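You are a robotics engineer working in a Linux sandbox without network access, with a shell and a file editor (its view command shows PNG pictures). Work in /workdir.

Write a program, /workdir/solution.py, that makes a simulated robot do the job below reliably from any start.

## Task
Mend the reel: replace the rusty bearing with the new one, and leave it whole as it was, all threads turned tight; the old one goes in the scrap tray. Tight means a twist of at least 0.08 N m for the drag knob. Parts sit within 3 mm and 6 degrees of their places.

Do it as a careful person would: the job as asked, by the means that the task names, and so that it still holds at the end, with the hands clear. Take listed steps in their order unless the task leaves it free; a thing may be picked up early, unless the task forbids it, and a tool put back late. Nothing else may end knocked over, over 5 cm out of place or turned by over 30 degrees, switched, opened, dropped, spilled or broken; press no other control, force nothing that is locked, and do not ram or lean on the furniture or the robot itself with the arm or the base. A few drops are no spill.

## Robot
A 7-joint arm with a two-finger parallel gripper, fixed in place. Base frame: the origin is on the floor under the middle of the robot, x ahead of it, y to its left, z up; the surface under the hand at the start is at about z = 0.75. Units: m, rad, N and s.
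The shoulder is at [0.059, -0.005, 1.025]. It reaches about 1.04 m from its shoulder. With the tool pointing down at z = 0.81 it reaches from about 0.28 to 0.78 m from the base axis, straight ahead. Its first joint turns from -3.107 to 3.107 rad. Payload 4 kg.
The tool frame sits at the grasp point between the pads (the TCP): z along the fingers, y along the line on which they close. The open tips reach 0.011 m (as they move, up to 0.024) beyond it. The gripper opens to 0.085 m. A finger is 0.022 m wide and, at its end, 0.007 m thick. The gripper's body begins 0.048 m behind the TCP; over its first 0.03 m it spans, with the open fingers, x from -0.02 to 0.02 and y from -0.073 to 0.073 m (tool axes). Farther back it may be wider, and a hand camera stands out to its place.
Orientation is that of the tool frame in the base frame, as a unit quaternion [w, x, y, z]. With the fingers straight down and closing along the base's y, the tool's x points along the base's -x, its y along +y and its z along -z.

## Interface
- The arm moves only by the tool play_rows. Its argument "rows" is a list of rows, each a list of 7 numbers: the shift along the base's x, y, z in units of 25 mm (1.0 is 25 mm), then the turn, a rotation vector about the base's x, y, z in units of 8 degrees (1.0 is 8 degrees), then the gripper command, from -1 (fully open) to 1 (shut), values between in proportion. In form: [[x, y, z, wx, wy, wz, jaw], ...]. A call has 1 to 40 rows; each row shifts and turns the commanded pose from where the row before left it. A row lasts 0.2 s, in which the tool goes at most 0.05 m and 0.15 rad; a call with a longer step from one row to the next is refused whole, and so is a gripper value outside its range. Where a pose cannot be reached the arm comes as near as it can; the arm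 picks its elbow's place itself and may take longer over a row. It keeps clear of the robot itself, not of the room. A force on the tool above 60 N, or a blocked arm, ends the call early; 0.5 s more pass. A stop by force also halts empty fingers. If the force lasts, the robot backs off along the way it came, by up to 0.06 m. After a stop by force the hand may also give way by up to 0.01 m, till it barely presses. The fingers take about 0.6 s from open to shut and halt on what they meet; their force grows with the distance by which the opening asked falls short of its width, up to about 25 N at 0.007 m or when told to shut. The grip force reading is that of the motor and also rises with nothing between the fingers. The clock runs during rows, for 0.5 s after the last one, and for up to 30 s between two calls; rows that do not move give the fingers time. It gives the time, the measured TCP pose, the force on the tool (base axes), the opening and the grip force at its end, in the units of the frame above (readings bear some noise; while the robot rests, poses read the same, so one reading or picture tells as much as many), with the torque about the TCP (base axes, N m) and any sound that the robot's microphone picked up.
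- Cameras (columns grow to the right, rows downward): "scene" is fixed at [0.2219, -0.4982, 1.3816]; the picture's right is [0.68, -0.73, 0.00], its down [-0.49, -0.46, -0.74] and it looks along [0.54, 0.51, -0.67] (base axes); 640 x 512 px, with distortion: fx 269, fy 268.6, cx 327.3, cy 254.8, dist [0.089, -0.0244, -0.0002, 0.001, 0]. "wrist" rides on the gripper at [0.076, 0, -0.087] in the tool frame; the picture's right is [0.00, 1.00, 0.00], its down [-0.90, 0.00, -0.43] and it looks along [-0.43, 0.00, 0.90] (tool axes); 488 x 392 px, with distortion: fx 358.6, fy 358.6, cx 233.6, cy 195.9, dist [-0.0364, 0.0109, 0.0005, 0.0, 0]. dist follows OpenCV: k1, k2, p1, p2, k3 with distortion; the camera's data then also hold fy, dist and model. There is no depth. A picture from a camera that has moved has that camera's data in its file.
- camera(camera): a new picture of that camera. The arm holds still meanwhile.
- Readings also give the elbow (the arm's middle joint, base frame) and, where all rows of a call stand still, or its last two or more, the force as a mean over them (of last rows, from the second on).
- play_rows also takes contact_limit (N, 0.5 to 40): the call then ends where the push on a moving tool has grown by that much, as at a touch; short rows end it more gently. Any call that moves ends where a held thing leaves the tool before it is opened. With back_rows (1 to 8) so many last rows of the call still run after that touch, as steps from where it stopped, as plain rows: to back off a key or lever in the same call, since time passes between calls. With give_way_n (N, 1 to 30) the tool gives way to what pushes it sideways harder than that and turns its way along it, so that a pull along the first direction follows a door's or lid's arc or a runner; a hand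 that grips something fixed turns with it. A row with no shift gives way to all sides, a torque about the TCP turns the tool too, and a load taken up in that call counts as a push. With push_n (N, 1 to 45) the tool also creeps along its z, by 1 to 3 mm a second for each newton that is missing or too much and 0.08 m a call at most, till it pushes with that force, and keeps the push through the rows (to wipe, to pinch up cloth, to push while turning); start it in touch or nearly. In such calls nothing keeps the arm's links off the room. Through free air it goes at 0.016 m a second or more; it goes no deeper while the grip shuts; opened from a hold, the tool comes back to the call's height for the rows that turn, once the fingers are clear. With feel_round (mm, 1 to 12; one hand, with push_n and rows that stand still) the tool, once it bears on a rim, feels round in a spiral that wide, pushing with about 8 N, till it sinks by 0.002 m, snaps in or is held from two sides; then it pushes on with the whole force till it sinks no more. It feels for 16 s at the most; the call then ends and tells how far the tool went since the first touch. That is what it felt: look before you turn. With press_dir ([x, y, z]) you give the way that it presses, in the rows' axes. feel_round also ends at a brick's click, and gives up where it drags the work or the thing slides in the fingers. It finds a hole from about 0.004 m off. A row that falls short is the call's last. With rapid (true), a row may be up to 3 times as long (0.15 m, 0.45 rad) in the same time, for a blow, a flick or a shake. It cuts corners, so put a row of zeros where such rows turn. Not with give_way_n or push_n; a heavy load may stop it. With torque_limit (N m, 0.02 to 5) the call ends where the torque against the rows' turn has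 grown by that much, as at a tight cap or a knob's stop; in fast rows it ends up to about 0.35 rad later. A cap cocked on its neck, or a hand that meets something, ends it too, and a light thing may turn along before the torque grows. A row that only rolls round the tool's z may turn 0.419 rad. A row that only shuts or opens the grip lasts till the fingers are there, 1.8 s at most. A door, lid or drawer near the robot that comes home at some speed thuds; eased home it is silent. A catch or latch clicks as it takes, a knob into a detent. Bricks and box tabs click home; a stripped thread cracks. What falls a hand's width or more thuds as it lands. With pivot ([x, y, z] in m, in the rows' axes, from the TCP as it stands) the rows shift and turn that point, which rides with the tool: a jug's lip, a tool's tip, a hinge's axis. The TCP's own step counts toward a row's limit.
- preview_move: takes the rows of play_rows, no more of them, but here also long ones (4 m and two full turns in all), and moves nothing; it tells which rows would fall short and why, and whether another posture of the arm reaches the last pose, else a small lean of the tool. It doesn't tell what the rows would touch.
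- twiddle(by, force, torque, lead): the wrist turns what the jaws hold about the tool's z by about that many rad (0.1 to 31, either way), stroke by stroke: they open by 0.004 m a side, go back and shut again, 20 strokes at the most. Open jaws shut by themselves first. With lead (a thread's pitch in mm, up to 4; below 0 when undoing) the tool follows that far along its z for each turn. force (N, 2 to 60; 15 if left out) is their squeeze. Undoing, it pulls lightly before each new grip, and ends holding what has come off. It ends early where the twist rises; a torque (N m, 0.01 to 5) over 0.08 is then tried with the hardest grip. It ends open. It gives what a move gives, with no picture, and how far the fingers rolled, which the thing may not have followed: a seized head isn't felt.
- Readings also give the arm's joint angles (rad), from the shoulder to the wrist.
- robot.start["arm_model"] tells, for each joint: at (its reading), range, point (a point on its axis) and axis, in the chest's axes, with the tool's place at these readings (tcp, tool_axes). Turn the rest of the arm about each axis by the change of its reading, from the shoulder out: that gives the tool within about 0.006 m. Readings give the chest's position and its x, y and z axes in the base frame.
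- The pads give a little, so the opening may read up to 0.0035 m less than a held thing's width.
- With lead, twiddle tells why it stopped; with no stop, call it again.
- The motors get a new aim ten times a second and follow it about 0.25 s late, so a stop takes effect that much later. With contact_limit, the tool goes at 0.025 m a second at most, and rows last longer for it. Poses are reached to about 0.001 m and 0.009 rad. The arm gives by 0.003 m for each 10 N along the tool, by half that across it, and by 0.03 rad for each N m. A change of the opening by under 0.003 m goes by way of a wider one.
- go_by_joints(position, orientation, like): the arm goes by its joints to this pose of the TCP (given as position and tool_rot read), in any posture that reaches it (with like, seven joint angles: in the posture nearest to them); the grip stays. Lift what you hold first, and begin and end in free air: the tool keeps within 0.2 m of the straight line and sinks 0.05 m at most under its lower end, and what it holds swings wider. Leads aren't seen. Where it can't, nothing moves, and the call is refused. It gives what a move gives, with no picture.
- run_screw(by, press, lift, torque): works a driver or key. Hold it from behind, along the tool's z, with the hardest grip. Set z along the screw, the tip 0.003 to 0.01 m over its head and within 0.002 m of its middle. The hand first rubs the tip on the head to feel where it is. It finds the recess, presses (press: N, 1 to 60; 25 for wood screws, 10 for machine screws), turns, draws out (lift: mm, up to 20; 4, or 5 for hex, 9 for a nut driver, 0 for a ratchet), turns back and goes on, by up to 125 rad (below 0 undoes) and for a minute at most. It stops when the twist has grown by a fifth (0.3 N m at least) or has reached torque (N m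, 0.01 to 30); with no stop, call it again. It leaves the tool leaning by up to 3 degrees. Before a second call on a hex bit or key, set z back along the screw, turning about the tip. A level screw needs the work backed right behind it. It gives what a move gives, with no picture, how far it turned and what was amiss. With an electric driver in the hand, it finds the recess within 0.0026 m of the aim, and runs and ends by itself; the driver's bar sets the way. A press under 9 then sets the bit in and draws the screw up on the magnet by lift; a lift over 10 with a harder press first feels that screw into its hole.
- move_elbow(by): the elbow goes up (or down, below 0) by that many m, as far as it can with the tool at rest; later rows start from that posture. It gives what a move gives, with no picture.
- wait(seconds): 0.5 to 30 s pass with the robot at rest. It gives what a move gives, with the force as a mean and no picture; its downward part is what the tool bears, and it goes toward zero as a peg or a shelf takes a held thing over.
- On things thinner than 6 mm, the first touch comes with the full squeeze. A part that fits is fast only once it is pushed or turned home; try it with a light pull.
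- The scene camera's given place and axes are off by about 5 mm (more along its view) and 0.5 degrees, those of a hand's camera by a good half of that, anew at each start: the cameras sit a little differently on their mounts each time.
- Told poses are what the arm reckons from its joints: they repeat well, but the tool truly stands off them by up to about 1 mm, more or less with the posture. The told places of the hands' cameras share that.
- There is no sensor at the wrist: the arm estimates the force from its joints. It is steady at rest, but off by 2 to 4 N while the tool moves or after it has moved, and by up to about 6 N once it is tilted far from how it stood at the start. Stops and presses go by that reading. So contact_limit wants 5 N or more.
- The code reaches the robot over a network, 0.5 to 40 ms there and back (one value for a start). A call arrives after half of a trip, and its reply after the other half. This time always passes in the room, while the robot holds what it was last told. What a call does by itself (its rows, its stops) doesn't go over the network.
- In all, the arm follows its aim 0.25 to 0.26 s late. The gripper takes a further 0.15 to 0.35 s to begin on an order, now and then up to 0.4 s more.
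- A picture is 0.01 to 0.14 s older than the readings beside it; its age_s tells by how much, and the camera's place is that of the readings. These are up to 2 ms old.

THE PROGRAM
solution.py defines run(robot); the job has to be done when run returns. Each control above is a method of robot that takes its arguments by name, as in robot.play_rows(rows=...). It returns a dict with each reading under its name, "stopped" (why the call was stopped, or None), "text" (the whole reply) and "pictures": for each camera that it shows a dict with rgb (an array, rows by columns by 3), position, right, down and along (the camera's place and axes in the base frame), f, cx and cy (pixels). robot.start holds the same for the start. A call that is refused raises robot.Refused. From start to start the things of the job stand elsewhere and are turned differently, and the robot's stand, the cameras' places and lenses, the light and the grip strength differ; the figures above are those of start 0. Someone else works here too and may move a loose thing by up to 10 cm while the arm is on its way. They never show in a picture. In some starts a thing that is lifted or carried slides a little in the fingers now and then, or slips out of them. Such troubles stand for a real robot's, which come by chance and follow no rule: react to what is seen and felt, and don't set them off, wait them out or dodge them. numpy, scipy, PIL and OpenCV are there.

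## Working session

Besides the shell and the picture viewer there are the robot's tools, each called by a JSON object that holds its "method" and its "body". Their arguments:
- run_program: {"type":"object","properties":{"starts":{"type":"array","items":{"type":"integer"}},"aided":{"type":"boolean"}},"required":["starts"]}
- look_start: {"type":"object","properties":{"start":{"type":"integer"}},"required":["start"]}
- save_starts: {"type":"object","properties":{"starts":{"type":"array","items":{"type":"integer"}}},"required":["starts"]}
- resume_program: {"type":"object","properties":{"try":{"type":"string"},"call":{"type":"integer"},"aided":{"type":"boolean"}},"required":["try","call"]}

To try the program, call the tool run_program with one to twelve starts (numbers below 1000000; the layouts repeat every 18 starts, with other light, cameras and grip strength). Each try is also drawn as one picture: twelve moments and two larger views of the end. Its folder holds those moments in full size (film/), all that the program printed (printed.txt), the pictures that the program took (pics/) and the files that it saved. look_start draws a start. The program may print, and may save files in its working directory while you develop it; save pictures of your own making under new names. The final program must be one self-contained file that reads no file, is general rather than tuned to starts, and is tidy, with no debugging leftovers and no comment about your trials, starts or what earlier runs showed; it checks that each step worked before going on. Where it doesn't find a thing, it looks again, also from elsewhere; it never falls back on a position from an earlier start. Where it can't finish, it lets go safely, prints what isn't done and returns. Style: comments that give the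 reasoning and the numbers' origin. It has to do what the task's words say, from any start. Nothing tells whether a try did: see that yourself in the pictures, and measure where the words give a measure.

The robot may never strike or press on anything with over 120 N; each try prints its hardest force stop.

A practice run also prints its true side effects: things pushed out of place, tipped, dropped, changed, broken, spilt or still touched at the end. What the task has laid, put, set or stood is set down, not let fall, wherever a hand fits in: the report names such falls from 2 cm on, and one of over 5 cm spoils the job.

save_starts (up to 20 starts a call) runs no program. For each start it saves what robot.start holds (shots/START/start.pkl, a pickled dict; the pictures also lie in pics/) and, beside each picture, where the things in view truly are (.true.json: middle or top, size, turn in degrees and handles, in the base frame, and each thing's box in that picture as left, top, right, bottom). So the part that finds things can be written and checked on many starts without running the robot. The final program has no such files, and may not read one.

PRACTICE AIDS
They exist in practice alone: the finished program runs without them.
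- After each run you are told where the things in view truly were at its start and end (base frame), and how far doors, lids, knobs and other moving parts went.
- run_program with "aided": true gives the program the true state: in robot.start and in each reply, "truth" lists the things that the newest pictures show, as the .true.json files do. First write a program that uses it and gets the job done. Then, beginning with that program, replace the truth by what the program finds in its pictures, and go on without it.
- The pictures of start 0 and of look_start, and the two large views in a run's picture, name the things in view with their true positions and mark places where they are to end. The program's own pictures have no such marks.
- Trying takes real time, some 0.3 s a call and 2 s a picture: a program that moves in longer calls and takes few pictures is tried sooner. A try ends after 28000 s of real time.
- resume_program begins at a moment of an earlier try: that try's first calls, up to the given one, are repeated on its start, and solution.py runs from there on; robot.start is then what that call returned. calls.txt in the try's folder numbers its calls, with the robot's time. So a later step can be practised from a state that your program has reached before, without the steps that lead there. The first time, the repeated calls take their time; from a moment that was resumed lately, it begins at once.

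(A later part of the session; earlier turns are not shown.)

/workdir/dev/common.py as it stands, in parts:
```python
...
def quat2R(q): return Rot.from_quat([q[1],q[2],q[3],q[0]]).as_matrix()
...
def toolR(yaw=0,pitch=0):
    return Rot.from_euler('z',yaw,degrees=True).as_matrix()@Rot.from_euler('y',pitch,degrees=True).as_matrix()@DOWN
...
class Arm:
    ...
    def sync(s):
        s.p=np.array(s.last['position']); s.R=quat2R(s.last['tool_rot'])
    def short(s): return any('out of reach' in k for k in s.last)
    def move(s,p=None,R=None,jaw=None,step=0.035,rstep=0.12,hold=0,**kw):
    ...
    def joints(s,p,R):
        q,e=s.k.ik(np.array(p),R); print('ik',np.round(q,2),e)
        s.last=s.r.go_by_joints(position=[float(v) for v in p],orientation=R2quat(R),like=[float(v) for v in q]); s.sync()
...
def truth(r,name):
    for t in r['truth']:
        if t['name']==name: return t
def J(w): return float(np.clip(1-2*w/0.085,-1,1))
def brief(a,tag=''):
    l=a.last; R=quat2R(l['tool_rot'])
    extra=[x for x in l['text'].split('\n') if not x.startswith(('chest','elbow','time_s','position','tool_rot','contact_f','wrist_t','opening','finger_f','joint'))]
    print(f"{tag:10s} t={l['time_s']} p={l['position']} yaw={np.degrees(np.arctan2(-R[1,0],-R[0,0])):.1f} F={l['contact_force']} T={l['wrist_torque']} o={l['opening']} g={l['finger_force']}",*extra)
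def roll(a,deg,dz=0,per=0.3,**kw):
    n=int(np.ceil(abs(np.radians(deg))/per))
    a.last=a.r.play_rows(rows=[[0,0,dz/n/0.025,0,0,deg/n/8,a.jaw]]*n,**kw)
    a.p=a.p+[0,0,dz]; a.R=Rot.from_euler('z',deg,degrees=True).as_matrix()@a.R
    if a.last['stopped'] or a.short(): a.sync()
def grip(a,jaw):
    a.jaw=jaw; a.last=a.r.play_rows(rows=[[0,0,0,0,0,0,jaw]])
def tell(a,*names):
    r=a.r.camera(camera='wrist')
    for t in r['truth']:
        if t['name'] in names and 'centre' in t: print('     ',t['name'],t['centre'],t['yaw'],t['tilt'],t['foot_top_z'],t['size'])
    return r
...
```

{"method": "resume_program", "body": {"try": "runs/008_start0", "call": 220, "aided": true}}

```text
start 0: the program ran to its end; ended at 467 s after 101 calls; force stops 0; side effects: reel knob is still touched; picture: runs/009_start0/film.png
truly, at the start (base frame, m): new bearing middle [0.66, -0.135, 0.771], turned -90.0 degrees; reel spool middle [0.625, -0.27, 0.89], turned -90.0 degrees; drag knob middle [0.625, -0.27, 0.927], turned -90.0 degrees; scrap tray top [0.56, -0.405, 0.764], turned -90.0 degrees
truly, at the end (base frame, m): reel spool middle [0.625, -0.27, 0.89], turned -180.0 degrees; drag knob middle [0.625, -0.27, 0.927], turned 90.0 degrees; rusty bearing middle [0.56, -0.404, 0.767], turned 180.0 degrees; scrap tray top [0.56, -0.405, 0.764], turned -90.0 degrees; fishing reel middle [0.639, -0.266, 0.842], turned -90.0 degrees; reel work board middle [0.615, -0.27, 0.761], turned -90.0 degrees; scrap tray middle [0.56, -0.405, 0.768], turned -90.0 degrees; scale hook middle [0.781, -0.283, 0.757], turned to -0.1 degrees (shut -100.0, open 100.0); scale ring middle [0.807, -0.284, 0.764], turned to 15.1 degrees (shut -100.0, open 100.0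); load stem middle [0.818, -0.284, 0.764], slid to -0.0 (shut -0.001, open 0.006); battery lid middle [0.85, -0.285, 0.778], turned to -0.0 degrees (shut 0.0, open 120.0); fish scale middle [0.905, -0.285, 0.764], turned -91.0 degrees; shad lure middle [0.884, -0.069, 0.757], turned -99.0 degrees; small link pack middle [0.917, -0.135, 0.754], turned -77.0 degrees; computer mouse middle [0.978, -0.423, 0.771], turned -80.0 degrees; mouse pad middle [0.959, -0.445, 0.751], turned -91.0 degrees
truly, parts that move: scale hook turns from -100 (shut) to 100 (open) degrees: -0.1 at the start, -0.1 to -0.1 on the way, -0.1 at the end; scale ring turns from -100 (shut) to 100 (open) degrees: 15.1 at the start, 15.1 to 15.1 on the way, 15.1 at the end; load stem slides from -1 (shut) to 6 (open) mm: -0 at the start, -0 to -0 on the way, -0 at the end; battery lid catch turns from 0 (shut) to 30 (open) degrees: -0 at the start, -0 to -0 on the way, -0 at the end; battery lid turns from 0 (shut) to 120 (open) degrees: -0 at the start, -0 to -0 on the way, -0 at the end
5
      drag knob [0.625, -0.27, 0.932] 90.0 0 [0.919, 0.945] [0.036, 0.034, 0.026]
rolled     t=342.5 p=[0.6253, -0.2704, 0.9609] yaw=89.9 F=[-1.9, -2.1, -2.1] T=[0.0, -0.03, -0.01] o=0.0099 g=24.5
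      drag knob [0.625, -0.27, 0.932] -90.0 0 [0.919, 0.945] [0.036, 0.034, 0.026]
rolled     t=354.8 p=[0.6251, -0.2704, 0.9603] yaw=89.9 F=[2.0, -1.4, -0.2] T=[-0.15, -0.05, -0.04] o=0.0099 g=24.6
      drag knob [0.625, -0.27, 0.931] 90.0 0 [0.918, 0.944] [0.036, 0.034, 0.026]
rolled     t=367.3 p=[0.625, -0.2701, 0.9598] yaw=89.5 F=[1.9, -2.7, -0.2] T=[-0.09, -0.19, -0.03] o=0.0099 g=24.9
      drag knob [0.625, -0.27, 0.931] -91.0 0 [0.918, 0.944] [0.036, 0.034, 0.026]
rolled     t=379.2 p=[0.6252, -0.2701, 0.9598] yaw=89.5 F=[-3.6, -0.5, -0.4] T=[-0.04, -0.12, -0.02] o=0.0099 g=24.7
      drag knob [0.625, -0.27, 0.93] 89.0 0 [0.917, 0.943] [0.036, 0.034, 0.026]
rolled     t=392.0 p=[0.6251, -0.2704, 0.9587] yaw=89.7 F=[1.4, -1.2, -1.2] T=[-0.24, -0.34, -0.11] o=0.0099 g=25.3
      drag knob [0.625, -0.27, 0.93] -90.0 0 [0.917, 0.943] [0.036, 0.034, 0.026]
rolled     t=405.3 p=[0.6251, -0.2702, 0.9574] yaw=89.7 F=[-3.1, -0.8, -0.3] T=[-0.15, -0.04, -0.12] o=0.0099 g=24.8
      drag knob [0.625, -0.27, 0.929] 90.0 0 [0.916, 0.942] [0.036, 0.034, 0.026]
rolled     t=418.0 p=[0.625, -0.27, 0.9578] yaw=89.7 F=[1.5, -2.4, -2.0] T=[-0.16, -0.13, -0.03] o=0.0099 g=24.8
      drag knob [0.625, -0.27, 0.929] -90.0 0 [0.916, 0.942] [0.036, 0.034, 0.026]
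rolled     t=430.2 p=[0.6251, -0.269, 0.9584] yaw=89.8 F=[-1.7, 2.2, -1.6] T=[0.04, -0.03, -0.01] o=0.0099 g=24.8
      drag knob [0.625, -0.27, 0.928] 90.0 0 [0.915, 0.941] [0.036, 0.034, 0.026]
rolled     t=442.7 p=[0.6251, -0.2691, 0.9568] yaw=90.0 F=[-2.4, 2.1, -1.5] T=[0.08, -0.08, -0.11] o=0.0099 g=24.5
      drag knob [0.625, -0.27, 0.928] -90.0 0 [0.915, 0.941] [0.036, 0.034, 0.026]
rolled     t=455.3 p=[0.6253, -0.2688, 0.9566] yaw=90.2 F=[-0.2, 3.7, -1.4] T=[-0.05, 0.05, 0.1] o=0.0099 g=24.7
      drag knob [0.625, -0.27, 0.927] 90.0 0 [0.914, 0.94] [0.036, 0.034, 0.026]
rolled     t=465.1 p=[0.6251, -0.2704, 0.9562] yaw=-90.5 F=[-1.6, 0.0, -0.7] T=[0.03, -0.16, 0.11] o=0.0099 g=24.7 stopped in row 1: the torque grew by the amount asked; the commanded pose is now the measured one
      drag knob [0.625, -0.27, 0.927] 90.0 0 [0.914, 0.94] [0.036, 0.034, 0.026]
wait       t=466.7 p=[0.6251, -0.2704, 0.9562] yaw=-90.6 F=[-0.5, 1.0, -0.3] T=[-0.08, -0.12, 0.21] o=0.0099 g=25.4 mean force: [-0.73, 0.46, -0.53]
```

```bash
cd /workdir; d=$(ls -d runs/* | tail -1); echo $d; cat $d/printed.txt | cut -c1-180 | head -24
```

```text
runs/009_start0
      reel spool [0.548, -0.124, 0.784] -180.0 0 [0.76, 0.808] [0.058, 0.058, 0.048]
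grip       t=288.6 p=[0.5485, -0.1243, 0.8091] yaw=-90.3 F=[0.5, 0.4, 0.6] T=[-0.19, 0.02, -0.03] o=0.0557 g=24.8 mean force: [0.07, -0.2, -0.02]
      reel spool [0.548, -0.124, 0.784] -180.0 0 [0.76, 0.808] [0.058, 0.058, 0.048]
over       t=292.1 p=[0.6249, -0.2704, 0.9842] yaw=-90.2 F=[0.7, 1.2, -1.4] T=[-0.02, 0.07, -0.07] o=0.0557 g=24.9
      reel spool [0.625, -0.271, 0.959] -180.0 0 [0.935, 0.983] [0.058, 0.058, 0.048]
seat       t=296.8 p=[0.6246, -0.2704, 0.915] yaw=-90.3 F=[0.4, 0.5, -0.1] T=[-0.04, 0.15, 0.0] o=0.0557 g=24.6 stopped in row 20: the force on the tool changed by as much as was a
      reel spool [0.625, -0.27, 0.89] -180.0 0 [0.866, 0.914] [0.058, 0.058, 0.048]
      reel spool [0.625, -0.27, 0.89] -180.0 0 [0.866, 0.914] [0.058, 0.058, 0.048]
      drag knob [0.529, -0.199, 0.773] 0.0 0 [0.76, 0.786] [0.036, 0.034, 0.026]
grip       t=306.4 p=[0.5301, -0.2001, 0.7994] yaw=-179.9 F=[0.1, -0.8, -0.2] T=[0.06, 0.12, -0.01] o=0.0099 g=24.9 mean force: [0.32, -0.65, -0.06]
      drag knob [0.529, -0.199, 0.773] 0.0 0 [0.76, 0.786] [0.036, 0.034, 0.026]
over       t=312.5 p=[0.6259, -0.2698, 0.9736] yaw=-89.8 F=[-1.0, 0.7, -0.6] T=[-0.11, -0.21, -0.06] o=0.0099 g=24.7
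      drag knob [0.626, -0.27, 0.944] 90.0 1 [0.93, 0.957] [0.036, 0.034, 0.026]
touch      t=314.1 p=[0.6248, -0.2695, 0.9632] yaw=-90.0 F=[0.6, 0.5, -0.6] T=[-0.13, 0.2, 0.0] o=0.0099 g=24.3 stopped in row 6: the force on the tool changed by as much as was as
      drag knob [0.625, -0.27, 0.933] 90.0 0 [0.92, 0.946] [0.036, 0.034, 0.026]
press      t=314.9 p=[0.6249, -0.2695, 0.9632] yaw=-90.0 F=[-1.6, 1.6, 0.7] T=[-0.05, 0.25, 0.0] o=0.0099 g=25.2
rolled     t=318.2 p=[0.6252, -0.2707, 0.9632] yaw=90.0 F=[-0.7, -0.4, 2.0] T=[0.09, 0.03, -0.03] o=0.0099 g=25.2
      drag knob [0.625, -0.27, 0.933] -90.0 0 [0.92, 0.946] [0.036, 0.034, 0.026]
rolled     t=330.2 p=[0.6251, -0.2705, 0.9608] yaw=89.9 F=[-1.7, -1.5, -0.7] T=[-0.29, 0.08, 0.03] o=0.0099 g=24.5
      drag knob [0.625, -0.27, 0.932] 90.0 0 [0.919, 0.945] [0.036, 0.034, 0.026]
rolled     t=342.5 p=[0.6253, -0.2704, 0.9609] yaw=89.9 F=[-1.9, -2.1, -2.1] T=[0.0, -0.03, -0.01] o=0.0099 g=24.5
      drag knob [0.625, -0.27, 0.932] -90.0 0 [0.919, 0.945] [0.036, 0.034, 0.026]
rolled     t=354.8 p=[0.6251, -0.2704, 0.9603] yaw=89.9 F=[2.0, -1.4, -0.2] T=[-0.15, -0.05, -0.04] o=0.0099 g=24.6
      drag knob [0.625, -0.27, 0.931] 90.0 0 [0.918, 0.944] [0.036, 0.034, 0.026]
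```

```bash
cd /workdir; tail -1 runs/009_start0/calls.txt; cat dev/common.py > solution.py; cat >> solution.py <<'EOF'
def run(robot):
    a=Arm(robot); a.jaw=1
    for i in range(3):
        a.last=robot.wait(seconds=1); brief(a,'wait')
    print(a.last['text'])
    for i in range(16):
        roll(a,-2 if i<10 else -5); brief(a,'rolled'); a.last=robot.wait(seconds=0.5); print('    ',a.last['wrist_torque'], a.last['opening'])
        if i%2: tell(a,'drag knob','fishing reel')
EOF
```

```text
321 466.7 s wait
```

{"method": "resume_program", "body": {"try": "runs/009_start0", "call": 321, "aided": true}}

```text
start 0: the program ran to its end; ended at 503 s after 43 calls; force stops 0; side effects: reel knob is still touched; picture: runs/010_start0/film.png
truly, at the start (base frame, m): new bearing middle [0.66, -0.135, 0.771], turned -90.0 degrees; reel spool middle [0.625, -0.27, 0.89], turned -90.0 degrees; drag knob middle [0.625, -0.27, 0.927], turned -90.0 degrees; scrap tray top [0.56, -0.405, 0.764], turned -90.0 degrees
truly, at the end (base frame, m): reel spool middle [0.626, -0.27, 0.89], turned 179.0 degrees; drag knob middle [0.626, -0.27, 0.927], turned 73.0 degrees; rusty bearing middle [0.56, -0.404, 0.767], turned 179.0 degrees; scrap tray top [0.559, -0.405, 0.764], turned -90.0 degrees; fishing reel middle [0.639, -0.267, 0.842], turned -92.0 degrees; reel work board middle [0.615, -0.27, 0.761], turned -90.0 degrees; scrap tray middle [0.559, -0.405, 0.768], turned -90.0 degrees; scale hook middle [0.781, -0.283, 0.757], turned to -0.1 degrees (shut -100.0, open 100.0); battery lid middle [0.85, -0.285, 0.778], turned to -0.0 degrees (shut 0.0, open 120.0); fish scale middle [0.905, -0.285, 0.764], turned -91.0 degrees; small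 link pack middle [0.917, -0.135, 0.754], turned -77.0 degrees; computer mouse middle [0.978, -0.423, 0.771], turned -80.0 degrees; mouse pad middle [0.959, -0.445, 0.751], turned -91.0 degrees; leaflet middle [0.627, -0.689, 0.883], turned -90.0 degrees
truly, parts that move: scale hook turns from -100 (shut) to 100 (open) degrees: -0.1 at the start, -0.1 to -0.1 on the way, -0.1 at the end; scale ring turns from -100 (shut) to 100 (open) degrees: 15.1 at the start, 15.1 to 15.1 on the way, 15.1 at the end; load stem slides from -1 (shut) to 6 (open) mm: -0 at the start, -0 to -0 on the way, -0 at the end; battery lid catch turns from 0 (shut) to 30 (open) degrees: -0 at the start, -0 to -0 on the way, -0 at the end; battery lid turns from 0 (shut) to 120 (open) degrees: -0 at the start, -0 to -0 on the way, -0 at the end
    [-0.07, -0.19, 0.66] 0.0152
      drag knob [0.625, -0.27, 0.927] 74.0 0 [0.914, 0.94] [0.036, 0.034, 0.026]
      fishing reel [0.639, -0.267, 0.842] -90.0 0 [0.76, 0.924] [0.147, 0.122, 0.164]
rolled     t=485.7 p=[0.625, -0.2703, 0.9536] yaw=-120.9 F=[0.4, 2.0, -0.9] T=[-0.04, -0.18, 0.73] o=0.0161 g=24.7
     [-0.16, -0.08, 0.8] 0.0161
rolled     t=487.5 p=[0.625, -0.2706, 0.9535] yaw=-122.8 F=[2.6, 2.0, 0.1] T=[0.07, 0.01, 0.78] o=0.0167 g=24.6
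     [0.02, -0.09, 0.75] 0.0172
      drag knob [0.625, -0.27, 0.927] 74.0 0 [0.914, 0.94] [0.036, 0.034, 0.026]
      fishing reel [0.639, -0.267, 0.842] -90.0 0 [0.76, 0.924] [0.147, 0.122, 0.164]
rolled     t=489.4 p=[0.625, -0.2708, 0.9533] yaw=-124.5 F=[1.9, 2.2, -2.1] T=[-0.06, -0.07, 0.78] o=0.018 g=25.4
     [-0.22, -0.13, 0.73] 0.018
rolled     t=491.2 p=[0.6249, -0.2711, 0.9533] yaw=-126.5 F=[1.7, 2.0, -1.5] T=[-0.1, -0.06, 0.86] o=0.0187 g=24.5
     [-0.11, 0.06, 0.81] 0.0187
      drag knob [0.625, -0.27, 0.927] 74.0 0 [0.914, 0.94] [0.036, 0.034, 0.026]
      fishing reel [0.639, -0.267, 0.842] -91.0 0 [0.76, 0.924] [0.147, 0.122, 0.164]
rolled     t=493.1 p=[0.6246, -0.2718, 0.9534] yaw=-131.3 F=[1.6, -0.1, -1.9] T=[-0.05, -0.1, 1.06] o=0.0211 g=24.7
     [0.01, -0.01, 1.06] 0.0211
rolled     t=494.9 p=[0.6247, -0.2709, 0.9533] yaw=-136.1 F=[-0.9, 2.0, -0.8] T=[-0.18, -0.19, 1.05] o=0.0235 g=24.9
     [-0.29, -0.08, 1.06] 0.024
      drag knob [0.625, -0.27, 0.927] 74.0 0 [0.914, 0.94] [0.036, 0.034, 0.026]
      fishing reel [0.639, -0.267, 0.842] -91.0 0 [0.76, 0.924] [0.147, 0.122, 0.164]
rolled     t=496.7 p=[0.6242, -0.2719, 0.9529] yaw=-141.9 F=[-0.5, 0.6, -0.1] T=[0.16, 0.17, 0.71] o=0.0264 g=25.0
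     [0.2, 0.24, 0.63] 0.0264
rolled     t=498.5 p=[0.6232, -0.2725, 0.9531] yaw=-146.9 F=[-3.6, -0.7, -1.5] T=[0.03, 0.11, 0.69] o=0.0279 g=25.0
     [-0.02, 0.08, 0.68] 0.0279
      drag knob [0.625, -0.27, 0.927] 73.0 0 [0.914, 0.94] [0.036, 0.034, 0.026]
      fishing reel [0.639, -0.267, 0.842] -91.0 0 [0.76, 0.924] [0.147, 0.122, 0.164]
rolled     t=500.4 p=[0.6221, -0.2727, 0.953] yaw=-151.9 F=[-4.0, -1.8, -1.0] T=[0.15, 0.11, 0.57] o=0.0293 g=24.9
     [0.22, 0.0, 0.55] 0.0293
rolled     t=502.1 p=[0.6213, -0.2728, 0.9529] yaw=-157.4 F=[-6.2, -1.8, -2.0] T=[0.02, 0.04, 0.58] o=0.0304 g=24.7
     [0.06, 0.01, 0.54] 0.0304
      drag knob [0.626, -0.27, 0.927] 73.0 0 [0.914, 0.94] [0.036, 0.034, 0.026]
      fishing reel [0.639, -0.267, 0.842] -92.0 0 [0.76, 0.924] [0.147, 0.122, 0.164]
```

```bash
cd /workdir; d=$(ls -d runs/* | tail -1); echo $d; cat $d/printed.txt | cut -c1-200 | head -32
```

```text
runs/010_start0
wait       t=470.2 p=[0.6256, -0.2688, 0.9536] yaw=-107.2 F=[-0.8, 2.6, -1.8] T=[-0.03, 0.11, 0.48] o=0.0108 g=25.0 mean force: [-1.29, 2.46, -1.56]
wait       t=471.8 p=[0.6256, -0.2688, 0.9536] yaw=-107.2 F=[-0.7, 2.1, -1.2] T=[0.03, 0.1, 0.45] o=0.0108 g=24.7 mean force: [-0.92, 2.18, -1.41]
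wait       t=473.3 p=[0.6256, -0.2688, 0.9536] yaw=-107.2 F=[-1.0, 1.8, -1.4] T=[0.05, 0.11, 0.44] o=0.0108 g=24.9 mean force: [-1.12, 1.96, -1.33]
time_s: 473.3
position: [0.6256, -0.2688, 0.9536]
tool_rot: [0.0, 0.805, 0.593, -0.002]
contact_force: [-1.0, 1.8, -1.4]
mean force: [-1.12, 1.96, -1.33]
wrist_torque: [0.05, 0.11, 0.44]
opening: 0.0108
finger_force: 24.9
joint angles: [-0.131, 0.939, 0.897, 0.876, -0.677, 1.564, 2.044]
elbow: [0.3979, -0.052, 1.269]
chest position: [0.0002, 0.0, 1.0248]
chest axes: [[1.0, 0.0, 0.0], [0.0, 1.0, -0.0001], [0.0, 0.0001, 1.0]]
rolled     t=474.1 p=[0.6255, -0.269, 0.9536] yaw=-109.0 F=[-1.1, 2.8, -1.4] T=[0.01, 0.03, 0.54] o=0.0112 g=25.0
     [-0.02, 0.02, 0.5] 0.0112
rolled     t=475.9 p=[0.6255, -0.2692, 0.9536] yaw=-110.7 F=[-2.5, 3.2, -0.6] T=[-0.14, -0.02, 0.52] o=0.0121 g=25.1
     [-0.15, -0.05, 0.53] 0.0121
      drag knob [0.625, -0.27, 0.927] 74.0 0 [0.914, 0.94] [0.036, 0.034, 0.026]
      fishing reel [0.639, -0.267, 0.842] -90.0 0 [0.76, 0.924] [0.147, 0.122, 0.164]
rolled     t=477.7 p=[0.6253, -0.2694, 0.9535] yaw=-112.8 F=[-2.8, 2.6, -0.7] T=[-0.1, -0.19, 0.59] o=0.0128 g=24.9
     [-0.21, -0.11, 0.54] 0.0128
rolled     t=479.5 p=[0.6253, -0.2696, 0.9535] yaw=-114.7 F=[-1.6, 2.5, -0.3] T=[-0.05, 0.0, 0.58] o=0.0136 g=24.8
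     [-0.03, 0.04, 0.56] 0.0136
      drag knob [0.625, -0.27, 0.927] 74.0 0 [0.914, 0.94] [0.036, 0.034, 0.026]
      fishing reel [0.639, -0.267, 0.842] -90.0 0 [0.76, 0.924] [0.147, 0.122, 0.164]
rolled     t=482.1 p=[0.6251, -0.2699, 0.9535] yaw=-116.8 F=[2.8, 0.9, -1.5] T=[0.24, -0.08, 0.66] o=0.0143 g=24.8
     [0.19, -0.06, 0.63] 0.0143
rolled     t=483.9 p=[0.6252, -0.2701, 0.9536] yaw=-118.7 F=[1.2, 2.9, -2.2] T=[-0.13, -0.22, 0.66] o=0.0152 g=24.8
     [-0.07, -0.19, 0.66] 0.0152
      drag knob [0.625, -0.27, 0.927] 74.0 0 [0.914, 0.94] [0.036, 0.034, 0.026]
```

```bash
cd /workdir; cat dev/common.py > solution.py; cat >> solution.py <<'EOF'
def line(a,tag,name):
    r=a.r.camera(camera='wrist'); t=truth(r,name); l=a.last
    print(tag,np.round((np.array(l['position'])-[0.625,-0.27,0])*1000,1),l['contact_force'],l['opening'],t and (t['centre'],t['tilt']))
def trials(a,name,zover,zend,offs):
    k=np.array([0.625,-0.27])
    for o in offs:
        o=np.array(o)/1000
        a.move([*k,zover],toolR(270),step=0.01); a.move([*(k+o),zover]); p0=np.round((np.array(a.last['position'])[:2]-k)*1000,1)
        a.move([*(k+o),zend],step=0.003,contact_limit=7); line(a,f'{name} {o*1000} from {p0}:',name)
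def run(robot):
    a=Arm(robot); a.jaw=J(0.04)
    k=np.array([0.625,-0.27,0.927]); s=[0.5485,-0.124]; n=[0.5293,-0.1995]
    offs=[(1.2,0),(0,1.2),(-1.8,0),(0,-1.8),(2.4,0),(0,2.4),(0,0)]
    a.move([k[0],k[1],0.8985],toolR(270),step=0.01); grip(a,1)
    trials(a,'new bearing',0.951,0.925,offs)
    a.move([k[0],k[1],0.892],step=0.004,contact_limit=8); line(a,'seat','new bearing')
    grip(a,J(0.04)); a.move([k[0],k[1],0.97]); a.jaw=-1
    a.move([*s,0.97],toolR(270)); a.move([*s,0.86])
    a.move([*s,0.8085],step=0.01); grip(a,1)
    a.move([*s,0.98])
    trials(a,'reel spool',0.98,0.925,offs)
    a.move([k[0],k[1],0.905],step=0.004,contact_limit=6); line(a,'seat','reel spool')
    grip(a,J(0.07)); a.move([k[0],k[1],0.98])
    a.move([*n,0.98],toolR(180),J(0.03)); a.move([*n,0.84])
    a.move([*n,0.7985],step=0.01); grip(a,1)
    a.move([*n,0.98])
    trials(a,'drag knob',0.972,0.95,offs)
EOF
```

```text
(no output)
```

{"method": "resume_program", "body": {"try": "runs/008_start0", "call": 220, "aided": true}}

```text
start 0: the program ran to its end; ended at 413 s after 104 calls; force stops 0; side effects: reel knob is still touched; picture: runs/011_start0/film.png
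truly, at the start (base frame, m): new bearing middle [0.66, -0.135, 0.771], turned -90.0 degrees; reel spool middle [0.625, -0.27, 0.89], turned -90.0 degrees; drag knob middle [0.625, -0.27, 0.927], turned -90.0 degrees; scrap tray top [0.56, -0.405, 0.764], turned -90.0 degrees
truly, at the end (base frame, m): reel spool middle [0.625, -0.269, 0.89], turned -180.0 degrees; drag knob middle [0.625, -0.27, 0.933], turned 90.0 degrees; rusty bearing middle [0.56, -0.404, 0.767], turned 180.0 degrees; scrap tray top [0.56, -0.405, 0.764], turned -90.0 degrees; fishing reel middle [0.639, -0.267, 0.842], turned -90.0 degrees; reel work board middle [0.615, -0.27, 0.761], turned -90.0 degrees; scrap tray middle [0.56, -0.405, 0.768], turned -90.0 degrees; scale hook middle [0.781, -0.283, 0.757], turned to -0.1 degrees (shut -100.0, open 100.0); scale ring middle [0.807, -0.284, 0.764], turned to 15.1 degrees (shut -100.0, open 100.0); load stem middle [0.818, -0.284, 0.764], slid to -0.0 (shut -0.001, open 0.006); battery lid catch middle [0.836, -0.299, 0.778], turned to -0.0 degrees (shut 0.0, open 30.0); battery lid middle [0.85, -0.285, 0.778], turned to -0.0 degrees (shut 0.0, open 120.0); fish scale middle [0.905, -0.285, 0.764], turned -91.0 degrees; shad lure middle [0.884, -0.069, 0.757], turned -99.0 degrees; small link pack middle [0.917, -0.135, 0.754], turned -77.0 degrees; computer mouse middle [0.978, -0.423, 0.771], turned -80.0 degrees
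truly, parts that move: scale hook turns from -100 (shut) to 100 (open) degrees: -0.1 at the start, -0.1 to -0.1 on the way, -0.1 at the end; scale ring turns from -100 (shut) to 100 (open) degrees: 15.1 at the start, 15.1 to 15.1 on the way, 15.1 at the end; load stem slides from -1 (shut) to 6 (open) mm: -0 at the start, -0 to -0 on the way, -0 at the end; battery lid catch turns from 0 (shut) to 30 (open) degrees: -0 at the start, -0 to -0 on the way, -0 at the end; battery lid turns from 0 (shut) to 120 (open) degrees: -0 at the start, -0 to -0 on the way, -0 at the end
g [-1.8  0. ] from [-1.5 -0.4]: [-5.000e-01 -5.000e-01  9.261e+02] [3.4, -0.3, 1.9] 0.0209 ([0.624, -0.27, 0.906], 0)
new bearing [ 0.  -1.8] from [ 0.  -1.6]: [ 3.000e-01 -8.000e-01  9.251e+02] [-0.5, 3.0, 0.6] 0.0209 ([0.625, -0.27, 0.906], 0)
new bearing [2.4 0. ] from [ 2.1 -0.4]: [2.70e+00 4.00e-01 9.47e+02] [0.5, -0.7, -0.3] 0.0209 ([0.627, -0.269, 0.927], 1)
new bearing [0.  2.4] from [-0.4  2.2]: [-4.000e-01  2.300e+00  9.464e+02] [0.9, -0.7, -0.6] 0.0209 ([0.625, -0.267, 0.927], 4)
new bearing [0. 0.] from [-0.3  0.1]: [-1.000e-01 -6.000e-01  9.252e+02] [0.3, -0.2, -0.1] 0.0209 ([0.625, -0.27, 0.906], 4)
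seat [-1.000e-01 -6.000e-01  8.984e+02] [-0.5, 0.1, 0.2] 0.0209 ([0.625, -0.27, 0.88], 0)
reel spool [1.2 0. ] from [1.  0.3]: [6.000e-01 4.000e-01 9.256e+02] [-3.7, 0.9, 1.2] 0.0557 ([0.625, -0.27, 0.9], 1)
reel spool [0.  1.2] from [0.1 1.1]: [3.000e-01 1.000e+00 9.249e+02] [1.1, -0.2, -0.9] 0.0557 ([0.625, -0.27, 0.899], 0)
reel spool [-1.8  0. ] from [-1.8 -0.2]: [-7.000e-01  7.000e-01  9.248e+02] [2.9, -0.1, -0.4] 0.0557 ([0.624, -0.27, 0.899], 0)
reel spool [ 0.  -1.8] from [-0.1 -1.5]: [-1.000e-01 -7.000e-01  9.376e+02] [-0.4, 2.3, -2.3] 0.0557 ([0.625, -0.27, 0.913], 4)
reel spool [2.4 0. ] from [ 2.7 -1.5]: [  2.9  -1.2 956.4] [-0.2, -0.7, -0.2] 0.0557 ([0.628, -0.27, 0.931], 4)
reel spool [0.  2.4] from [0.1 2. ]: [-3.000e-01  2.300e+00  9.567e+02] [-0.9, 0.4, -1.2] 0.0557 ([0.625, -0.267, 0.931], 4)
reel spool [0. 0.] from [0. 0.]: [-1.000e-01  2.000e-01  9.244e+02] [0.8, 0.5, -1.6] 0.0557 ([0.625, -0.27, 0.899], 2)
seat [1.000e-01 0.000e+00 9.158e+02] [0.0, 0.3, 0.3] 0.0557 ([0.625, -0.27, 0.89], 2)
drag knob [1.2 0. ] from [1.5 0.3]: [-1.000e-01  2.000e-01  9.583e+02] [-0.7, 1.3, 0.2] 0.0099 ([0.625, -0.27, 0.933], 0)
drag knob [0.  1.2] from [1.1 1.3]: [-1.00e-01  5.00e-01  9.58e+02] [-2.7, -1.3, -2.1] 0.0099 ([0.625, -0.27, 0.933], 0)
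drag knob [-1.8  0. ] from [-0.3  0.1]: [-3.000e-01  4.000e-01  9.581e+02] [0.8, -0.1, 0.5] 0.0099 ([0.625, -0.27, 0.933], 0)
drag knob [ 0.  -1.8] from [-0.6 -1.6]: [-1.000e-01  0.000e+00  9.585e+02] [-1.0, 3.7, -1.7] 0.0099 ([0.625, -0.271, 0.935], 0)
drag knob [2.4 0. ] from [ 2.4 -1.7]: [  2.1  -1.7 962.1] [-1.0, 0.1, 0.4] 0.0099 ([0.627, -0.272, 0.937], 0)
drag knob [0.  2.4] from [-0.1  1.8]: [-3.000e-01  5.000e-01  9.579e+02] [0.8, -2.7, 0.6] 0.0099 ([0.625, -0.27, 0.933], 0)
drag knob [0. 0.] from [0.  1.9]: [-1.000e-01  6.000e-01  9.579e+02] [0.5, -0.1, -1.5] 0.0099 ([0.625, -0.27, 0.933], 0)
```

```bash
cd /workdir; d=$(ls -d runs/* | tail -1); echo $d; cat $d/printed.txt | cut -c1-200 | head -8
```

```text
runs/011_start0
new bearing [1.2 0. ] from [ 1.8 -0.3]: [  1.6  -1.  947. ] [-1.3, 0.4, -0.5] 0.0209 ([0.627, -0.271, 0.927], 0)
new bearing [0.  1.2] from [0.2 1.3]: [-2.000e-01  1.400e+00  9.469e+02] [-0.7, -0.9, 0.0] 0.0209 ([0.625, -0.268, 0.927], 1)
new bearing [-1.8  0. ] from [-1.5 -0.4]: [-5.000e-01 -5.000e-01  9.261e+02] [3.4, -0.3, 1.9] 0.0209 ([0.624, -0.27, 0.906], 0)
new bearing [ 0.  -1.8] from [ 0.  -1.6]: [ 3.000e-01 -8.000e-01  9.251e+02] [-0.5, 3.0, 0.6] 0.0209 ([0.625, -0.27, 0.906], 0)
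new bearing [2.4 0. ] from [ 2.1 -0.4]: [2.70e+00 4.00e-01 9.47e+02] [0.5, -0.7, -0.3] 0.0209 ([0.627, -0.269, 0.927], 1)
new bearing [0.  2.4] from [-0.4  2.2]: [-4.000e-01  2.300e+00  9.464e+02] [0.9, -0.7, -0.6] 0.0209 ([0.625, -0.267, 0.927], 4)
new bearing [0. 0.] from [-0.3  0.1]: [-1.000e-01 -6.000e-01  9.252e+02] [0.3, -0.2, -0.1] 0.0209 ([0.625, -0.27, 0.906], 4)
seat [-1.000e-01 -6.000e-01  8.984e+02] [-0.5, 0.1, 0.2] 0.0209 ([0.625, -0.27, 0.88], 0)
```

```bash
cd /workdir
cat > dev/aided.py <<'EOF'
class A2(Arm):
    def __init__(s,robot):
        super().__init__(robot); s.log=[]; s.yaw=0
    def play(s,rows,**kw):
        s.last=s.r.play_rows(rows=[[float(v) for v in r] for r in rows],**kw); return s.last
    def ended(s): return bool(s.last['stopped']) or s.short() or 'stopped' in s.last['text']
    def path(s,pts,step=0.04,**kw):
        rows=[]; p=s.p; yaw=s.yaw
        fix=np.degrees(Rot.from_matrix(toolR(yaw)@s.R.T).as_rotvec())
        for q,y in pts:
            q=np.array(q,float); y=yaw if y is None else y
            pure=np.linalg.norm(q-p)<1e-9 and not rows and np.linalg.norm(fix)<1e-6
            n=max(1,int(np.ceil(max(np.linalg.norm(q-p)/step,abs(y-yaw)/(20 if pure else 8)))))
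            rows+=[[*((q-p)/n/0.025),0,0,(y-yaw)/n/8,s.jaw] for _ in range(n)]; p=q; yaw=y
        if np.linalg.norm(fix)>1e-6: rows=[[0,0,0,*(fix/8),s.jaw]]+rows
        for i in range(0,len(rows),40):
            s.play(rows[i:i+40],**kw)
            if s.ended(): break
        s.p=p; s.yaw=yaw; s.R=toolR(yaw)
        if s.ended(): s.resync(); brief(s,'ENDED')
        elif not kw: s.p=s.p+0.3*(np.array(s.last['position'])-s.p)*s.free
    free=1
    def resync(s):
        s.sync(); y=np.degrees(np.arctan2(-s.R[1,0],-s.R[0,0])); q7=s.last['joint angles'][6]
        g=np.degrees(q7+np.arctan2(s.p[1],s.p[0]-0.06))+180; s.yaw=y+360*np.round((g-y)/360)
    def go(s,p,yaw=None,**kw): s.path([(p,yaw)],**kw)
    def shot(s,tag,cam='wrist'):
        r=s.r.camera(camera=cam); p=r['pictures'][cam]
        s.log.append(dict(tag=tag,pic=p,truth=r['truth'],now={k:v for k,v in s.last.items() if k not in('pictures','truth')}))
        s.T={t['name']:t for t in r['truth'] if 'centre' in t}; s.top={t['name']:t for t in r['truth'] if 'top' in t}
        for n in ('new bearing','rusty bearing','reel spool','drag knob'):
            if n in s.T and tag.startswith(('held','over')) and np.linalg.norm(np.array(s.T[n]['centre'])-s.last['position'])<0.05:
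                print('  ',tag,n,'in hand',np.round((np.array(s.T[n]['centre'])-s.last['position'])@quat2R(s.last['tool_rot'])*1000,1),'tilt',s.T[n]['tilt'],'o',s.last['opening'])
        return r
    def where(s,n): return np.array(s.T[n]['centre'])
class Lost(Exception): pass
GR={'drag knob':(0.0265,0.03,0.0099),'reel spool':(0.023,0.075,0.053),'new bearing':(0.019,0.04,0.021),'rusty bearing':(0.019,0.04,0.021)}
def check(a,name):
    if a.last['opening']<GR[name][2]-0.004 or 'left' in a.last['text'] or 'leaves' in a.last['text']:
        print('LOST',name,a.last['text']); a.last=a.r.wait(seconds=1); a.shot('lost'); print(a.T.get(name)); raise Lost()
def pick(a,name,yaw,guess):
    dz,w,o=GR[name]; a.jaw=J(w)
    a.path([([*a.p[:2],max(a.p[2],0.965)],None),([*guess[:2],0.965],yaw),([*guess[:2],guess[2]+dz+0.06],yaw)])
    for i in range(4):
        a.shot('look '+name); c=a.where(name)
        if np.linalg.norm(c[:2]-a.p[:2])<0.005: break
        print('MOVED',name,guess,'->',a.T[name],'t',a.last['time_s']); a.go([*c[:2],a.p[2]])
    if a.T[name]['tilt']>10: print('TILTED',a.T[name]); raise SystemExit
    if name=='drag knob':
        y=a.T[name]['yaw']; yaw=y+180*np.round((yaw-y)/180)
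    a.go([*c[:2],c[2]+dz+0.03],yaw); a.go(c+[0,0,dz],step=0.005,contact_limit=8); a.shot('at '+name)
    if np.linalg.norm(a.where(name)-c)>0.003: print('MOVED LATE',name,c,a.T[name]); return pick(a,name,yaw,a.where(name))
    grip(a,1); a.shot('held0 '+name)
def carry(a,name,pts):
    a.path(pts); check(a,name); a.shot('over '+name)
def rel(a,name): return a.where(name)-np.array(a.last['position'])
def park(a,name,xy,yaw,z):
    carry(a,name,[([*xy,a.p[2]],yaw),([*xy,z+GR[name][0]+0.015],yaw)])
    a.go([*xy,z+GR[name][0]-0.006],step=0.004,contact_limit=6); check(a,name)
    grip(a,J(GR[name][2]+(0.006 if 'bearing' in name else 0.016))); a.go(a.p+[0,0,0.06]); a.shot('parked '+name); return a.where(name)
def fit(a,name,k,zover,zend,yaw):
    carry(a,name,[([*a.p[:2],zover+0.003],None),([*k[:2],zover+0.003],yaw)])
    for i in range(4):
        xy=k[:2]-rel(a,name)[:2]*(np.abs(rel(a,name)[:2])>0.0008)
        a.go([*xy,zover]); a.go([*xy,zend-0.006],step=0.004,contact_limit=6); check(a,name); a.shot('held seat '+name)
        if a.last['position'][2]<zend+0.002: return
        print('RETRY',name); a.go([*xy,zover]); a.shot('over '+name)
def job(a):
    robot=a.r; T={t['name']:t for t in robot.start['truth']}
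    k=np.array(T['drag knob']['centre'])
    a.joints([k[0]-0.10,k[1],1.10],toolR(10)); a.yaw=10; brief(a,'overview'); a.shot('overview'); a.shot('scene',cam='scene')
    nb=np.array(T['new bearing']['centre']); tray=np.array(T['scrap tray'].get('top',T['scrap tray'].get('centre')))
    a.go([*k[:2],0.985])
    for y in (10,270,180,90):
        a.free=0 if y!=10 else 1; a.go(a.p,y); a.shot('calib')
    a.free=1
    if np.linalg.norm(a.where('drag knob')-k)>0.001: print('REEL MOVED',a.T['drag knob']); k=a.where('drag knob')
    a.jaw=J(0.048); a.go([*k[:2],0.9535],step=0.01); brief(a,'at knob'); a.free=0
    for i in range(16):
        rows=[] if i==0 else [[0,0,0,0,0,0,J(0.048)],[0,0,-0.1,0,0,0,J(0.048)]]+[[0,0,0,0,0,-22.5/8,J(0.048)]]*8+[[0,0,0,0,0,0,J(0.048)]]
        rows+=[[0,0,0,0,0,0,1]]+[[0,0,0,0,0,22.5/8,1]]*8+[[0,0,0.12,0,0,0,1]]
        a.play(rows); a.jaw=1; a.p=a.p+[0,0,0.003 if i==0 else 0.0005]; a.yaw=270; a.R=toolR(270)
        if i in(0,1,10) or a.ended(): brief(a,f'undo {i}')
        if a.p[2]-a.last['position'][2]<0.001 and a.last['contact_force'][2]>-3: brief(a,f'off? {i}'); 
        if i>=11: break
    a.go(a.p+[0,0,0.008],step=0.004,contact_limit=8); a.free=1; a.shot('held0 drag knob'); 
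    side=1 if tray[1]<k[1] else -1
    parts={}
    def persist(name,f,yaw):
        for i in range(3):
            try: return f()
            except Lost:
                a.resync(); a.jaw=-1; a.go([k[0]-0.1,k[1],1.05],10); a.shot('search'); print(a.T.get(name)); pick(a,name,yaw,a.where(name))
                a.go([*a.p[:2],a.p[2]+0.02])
    kp=persist('drag knob',lambda:park(a,'drag knob',k[:2]+[-0.09,0.055*side],10,0.773),10)
    a.jaw=J(0.075); a.path([([*a.p[:2],0.97],None),([*k[:2],0.97],270)]); a.shot('look spool on reel')
    a.go([*k[:2],0.913],step=0.01); grip(a,1); a.shot('held0 reel spool'); a.go([*k[:2],0.979],step=0.01)
    def f():
        check(a,'reel spool'); return park(a,'reel spool',k[:2]+[-0.08,0.135*side],270,0.784)
    sp=persist('reel spool',f,270)
    a.jaw=J(0.04); a.path([([*a.p[:2],0.96],None),([*k[:2],0.96],270)]); a.shot('look rusty on reel')
    a.go([*k[:2],0.8985],step=0.01); grip(a,1); a.shot('held0 rusty bearing'); a.go([*k[:2],0.956],step=0.01)
    def f():
        check(a,'rusty bearing')
        carry(a,'rusty bearing',[([*a.p[:2],0.956],None),([tray[0]+0.03,tray[1],0.956],180)])
        t=a.top['scrap tray']; 
        if np.linalg.norm(np.array(t['top'])[:2]-tray[:2])>0.003: print('TRAY MOVED',tray,t)
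        y=t['yaw']+90; y=y+180*np.round((180-y)/180)
        return park(a,'rusty bearing',np.array(t['top'][:2]),y,0.7675)
    persist('rusty bearing',f,270)
    pick(a,'new bearing',270,nb)
    persist('new bearing',lambda:fit(a,'new bearing',k,0.952,0.8985,270),270)
    grip(a,J(0.04)); a.go([*k[:2],0.96],step=0.015); a.shot('look new on reel')
    pick(a,'reel spool',270,sp)
    persist('reel spool',lambda:fit(a,'reel spool',k,0.976,0.913,270),270)
    grip(a,J(0.07)); a.go([*k[:2],0.97],step=0.015); a.shot('look spool on reel')
    pick(a,'drag knob',10,kp)
    persist('drag knob',lambda:fit(a,'drag knob',k,0.969,0.9595,282),10)
    a.free=0; a.go(a.p-[0,0,0.001])
    for i in range(11):
        rows=[[0,0,0,0,0,-22.5/8,1]]*8+[[0,0,0,0,0,0,J(0.048)],[0,0,-0.02,0,0,0,J(0.048)]]+[[0,0,0,0,0,22.5/8,J(0.048)]]*8+[[0,0,0,0,0,0,J(0.048)],[0,0,0,0,0,0,1]]
        a.play(rows); a.p=a.p-[0,0,0.0005]
        if i in (0,10) or a.ended(): brief(a,f'do {i}')
    a.jaw=1; a.yaw=282; a.go(a.p,282-160); brief(a,'tighten')
    for i in range(14):
        a.go(a.p,a.yaw-4); print('  ',a.yaw,a.last['wrist_torque'][2],a.last['opening'])
        if a.last['opening']>0.0105: break
    grip(a,J(0.048)); a.go([*k[:2],0.985]); a.shot('end'); print(a.T['drag knob'])
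def run(robot):
    a=A2(robot)
    try: job(a)
    except SystemExit: pass
    finally: pickle.dump(a.log,open('log.pkl','wb'))
EOF
cat dev/common.py dev/aided.py > solution.py
```

```text
(no output)
```

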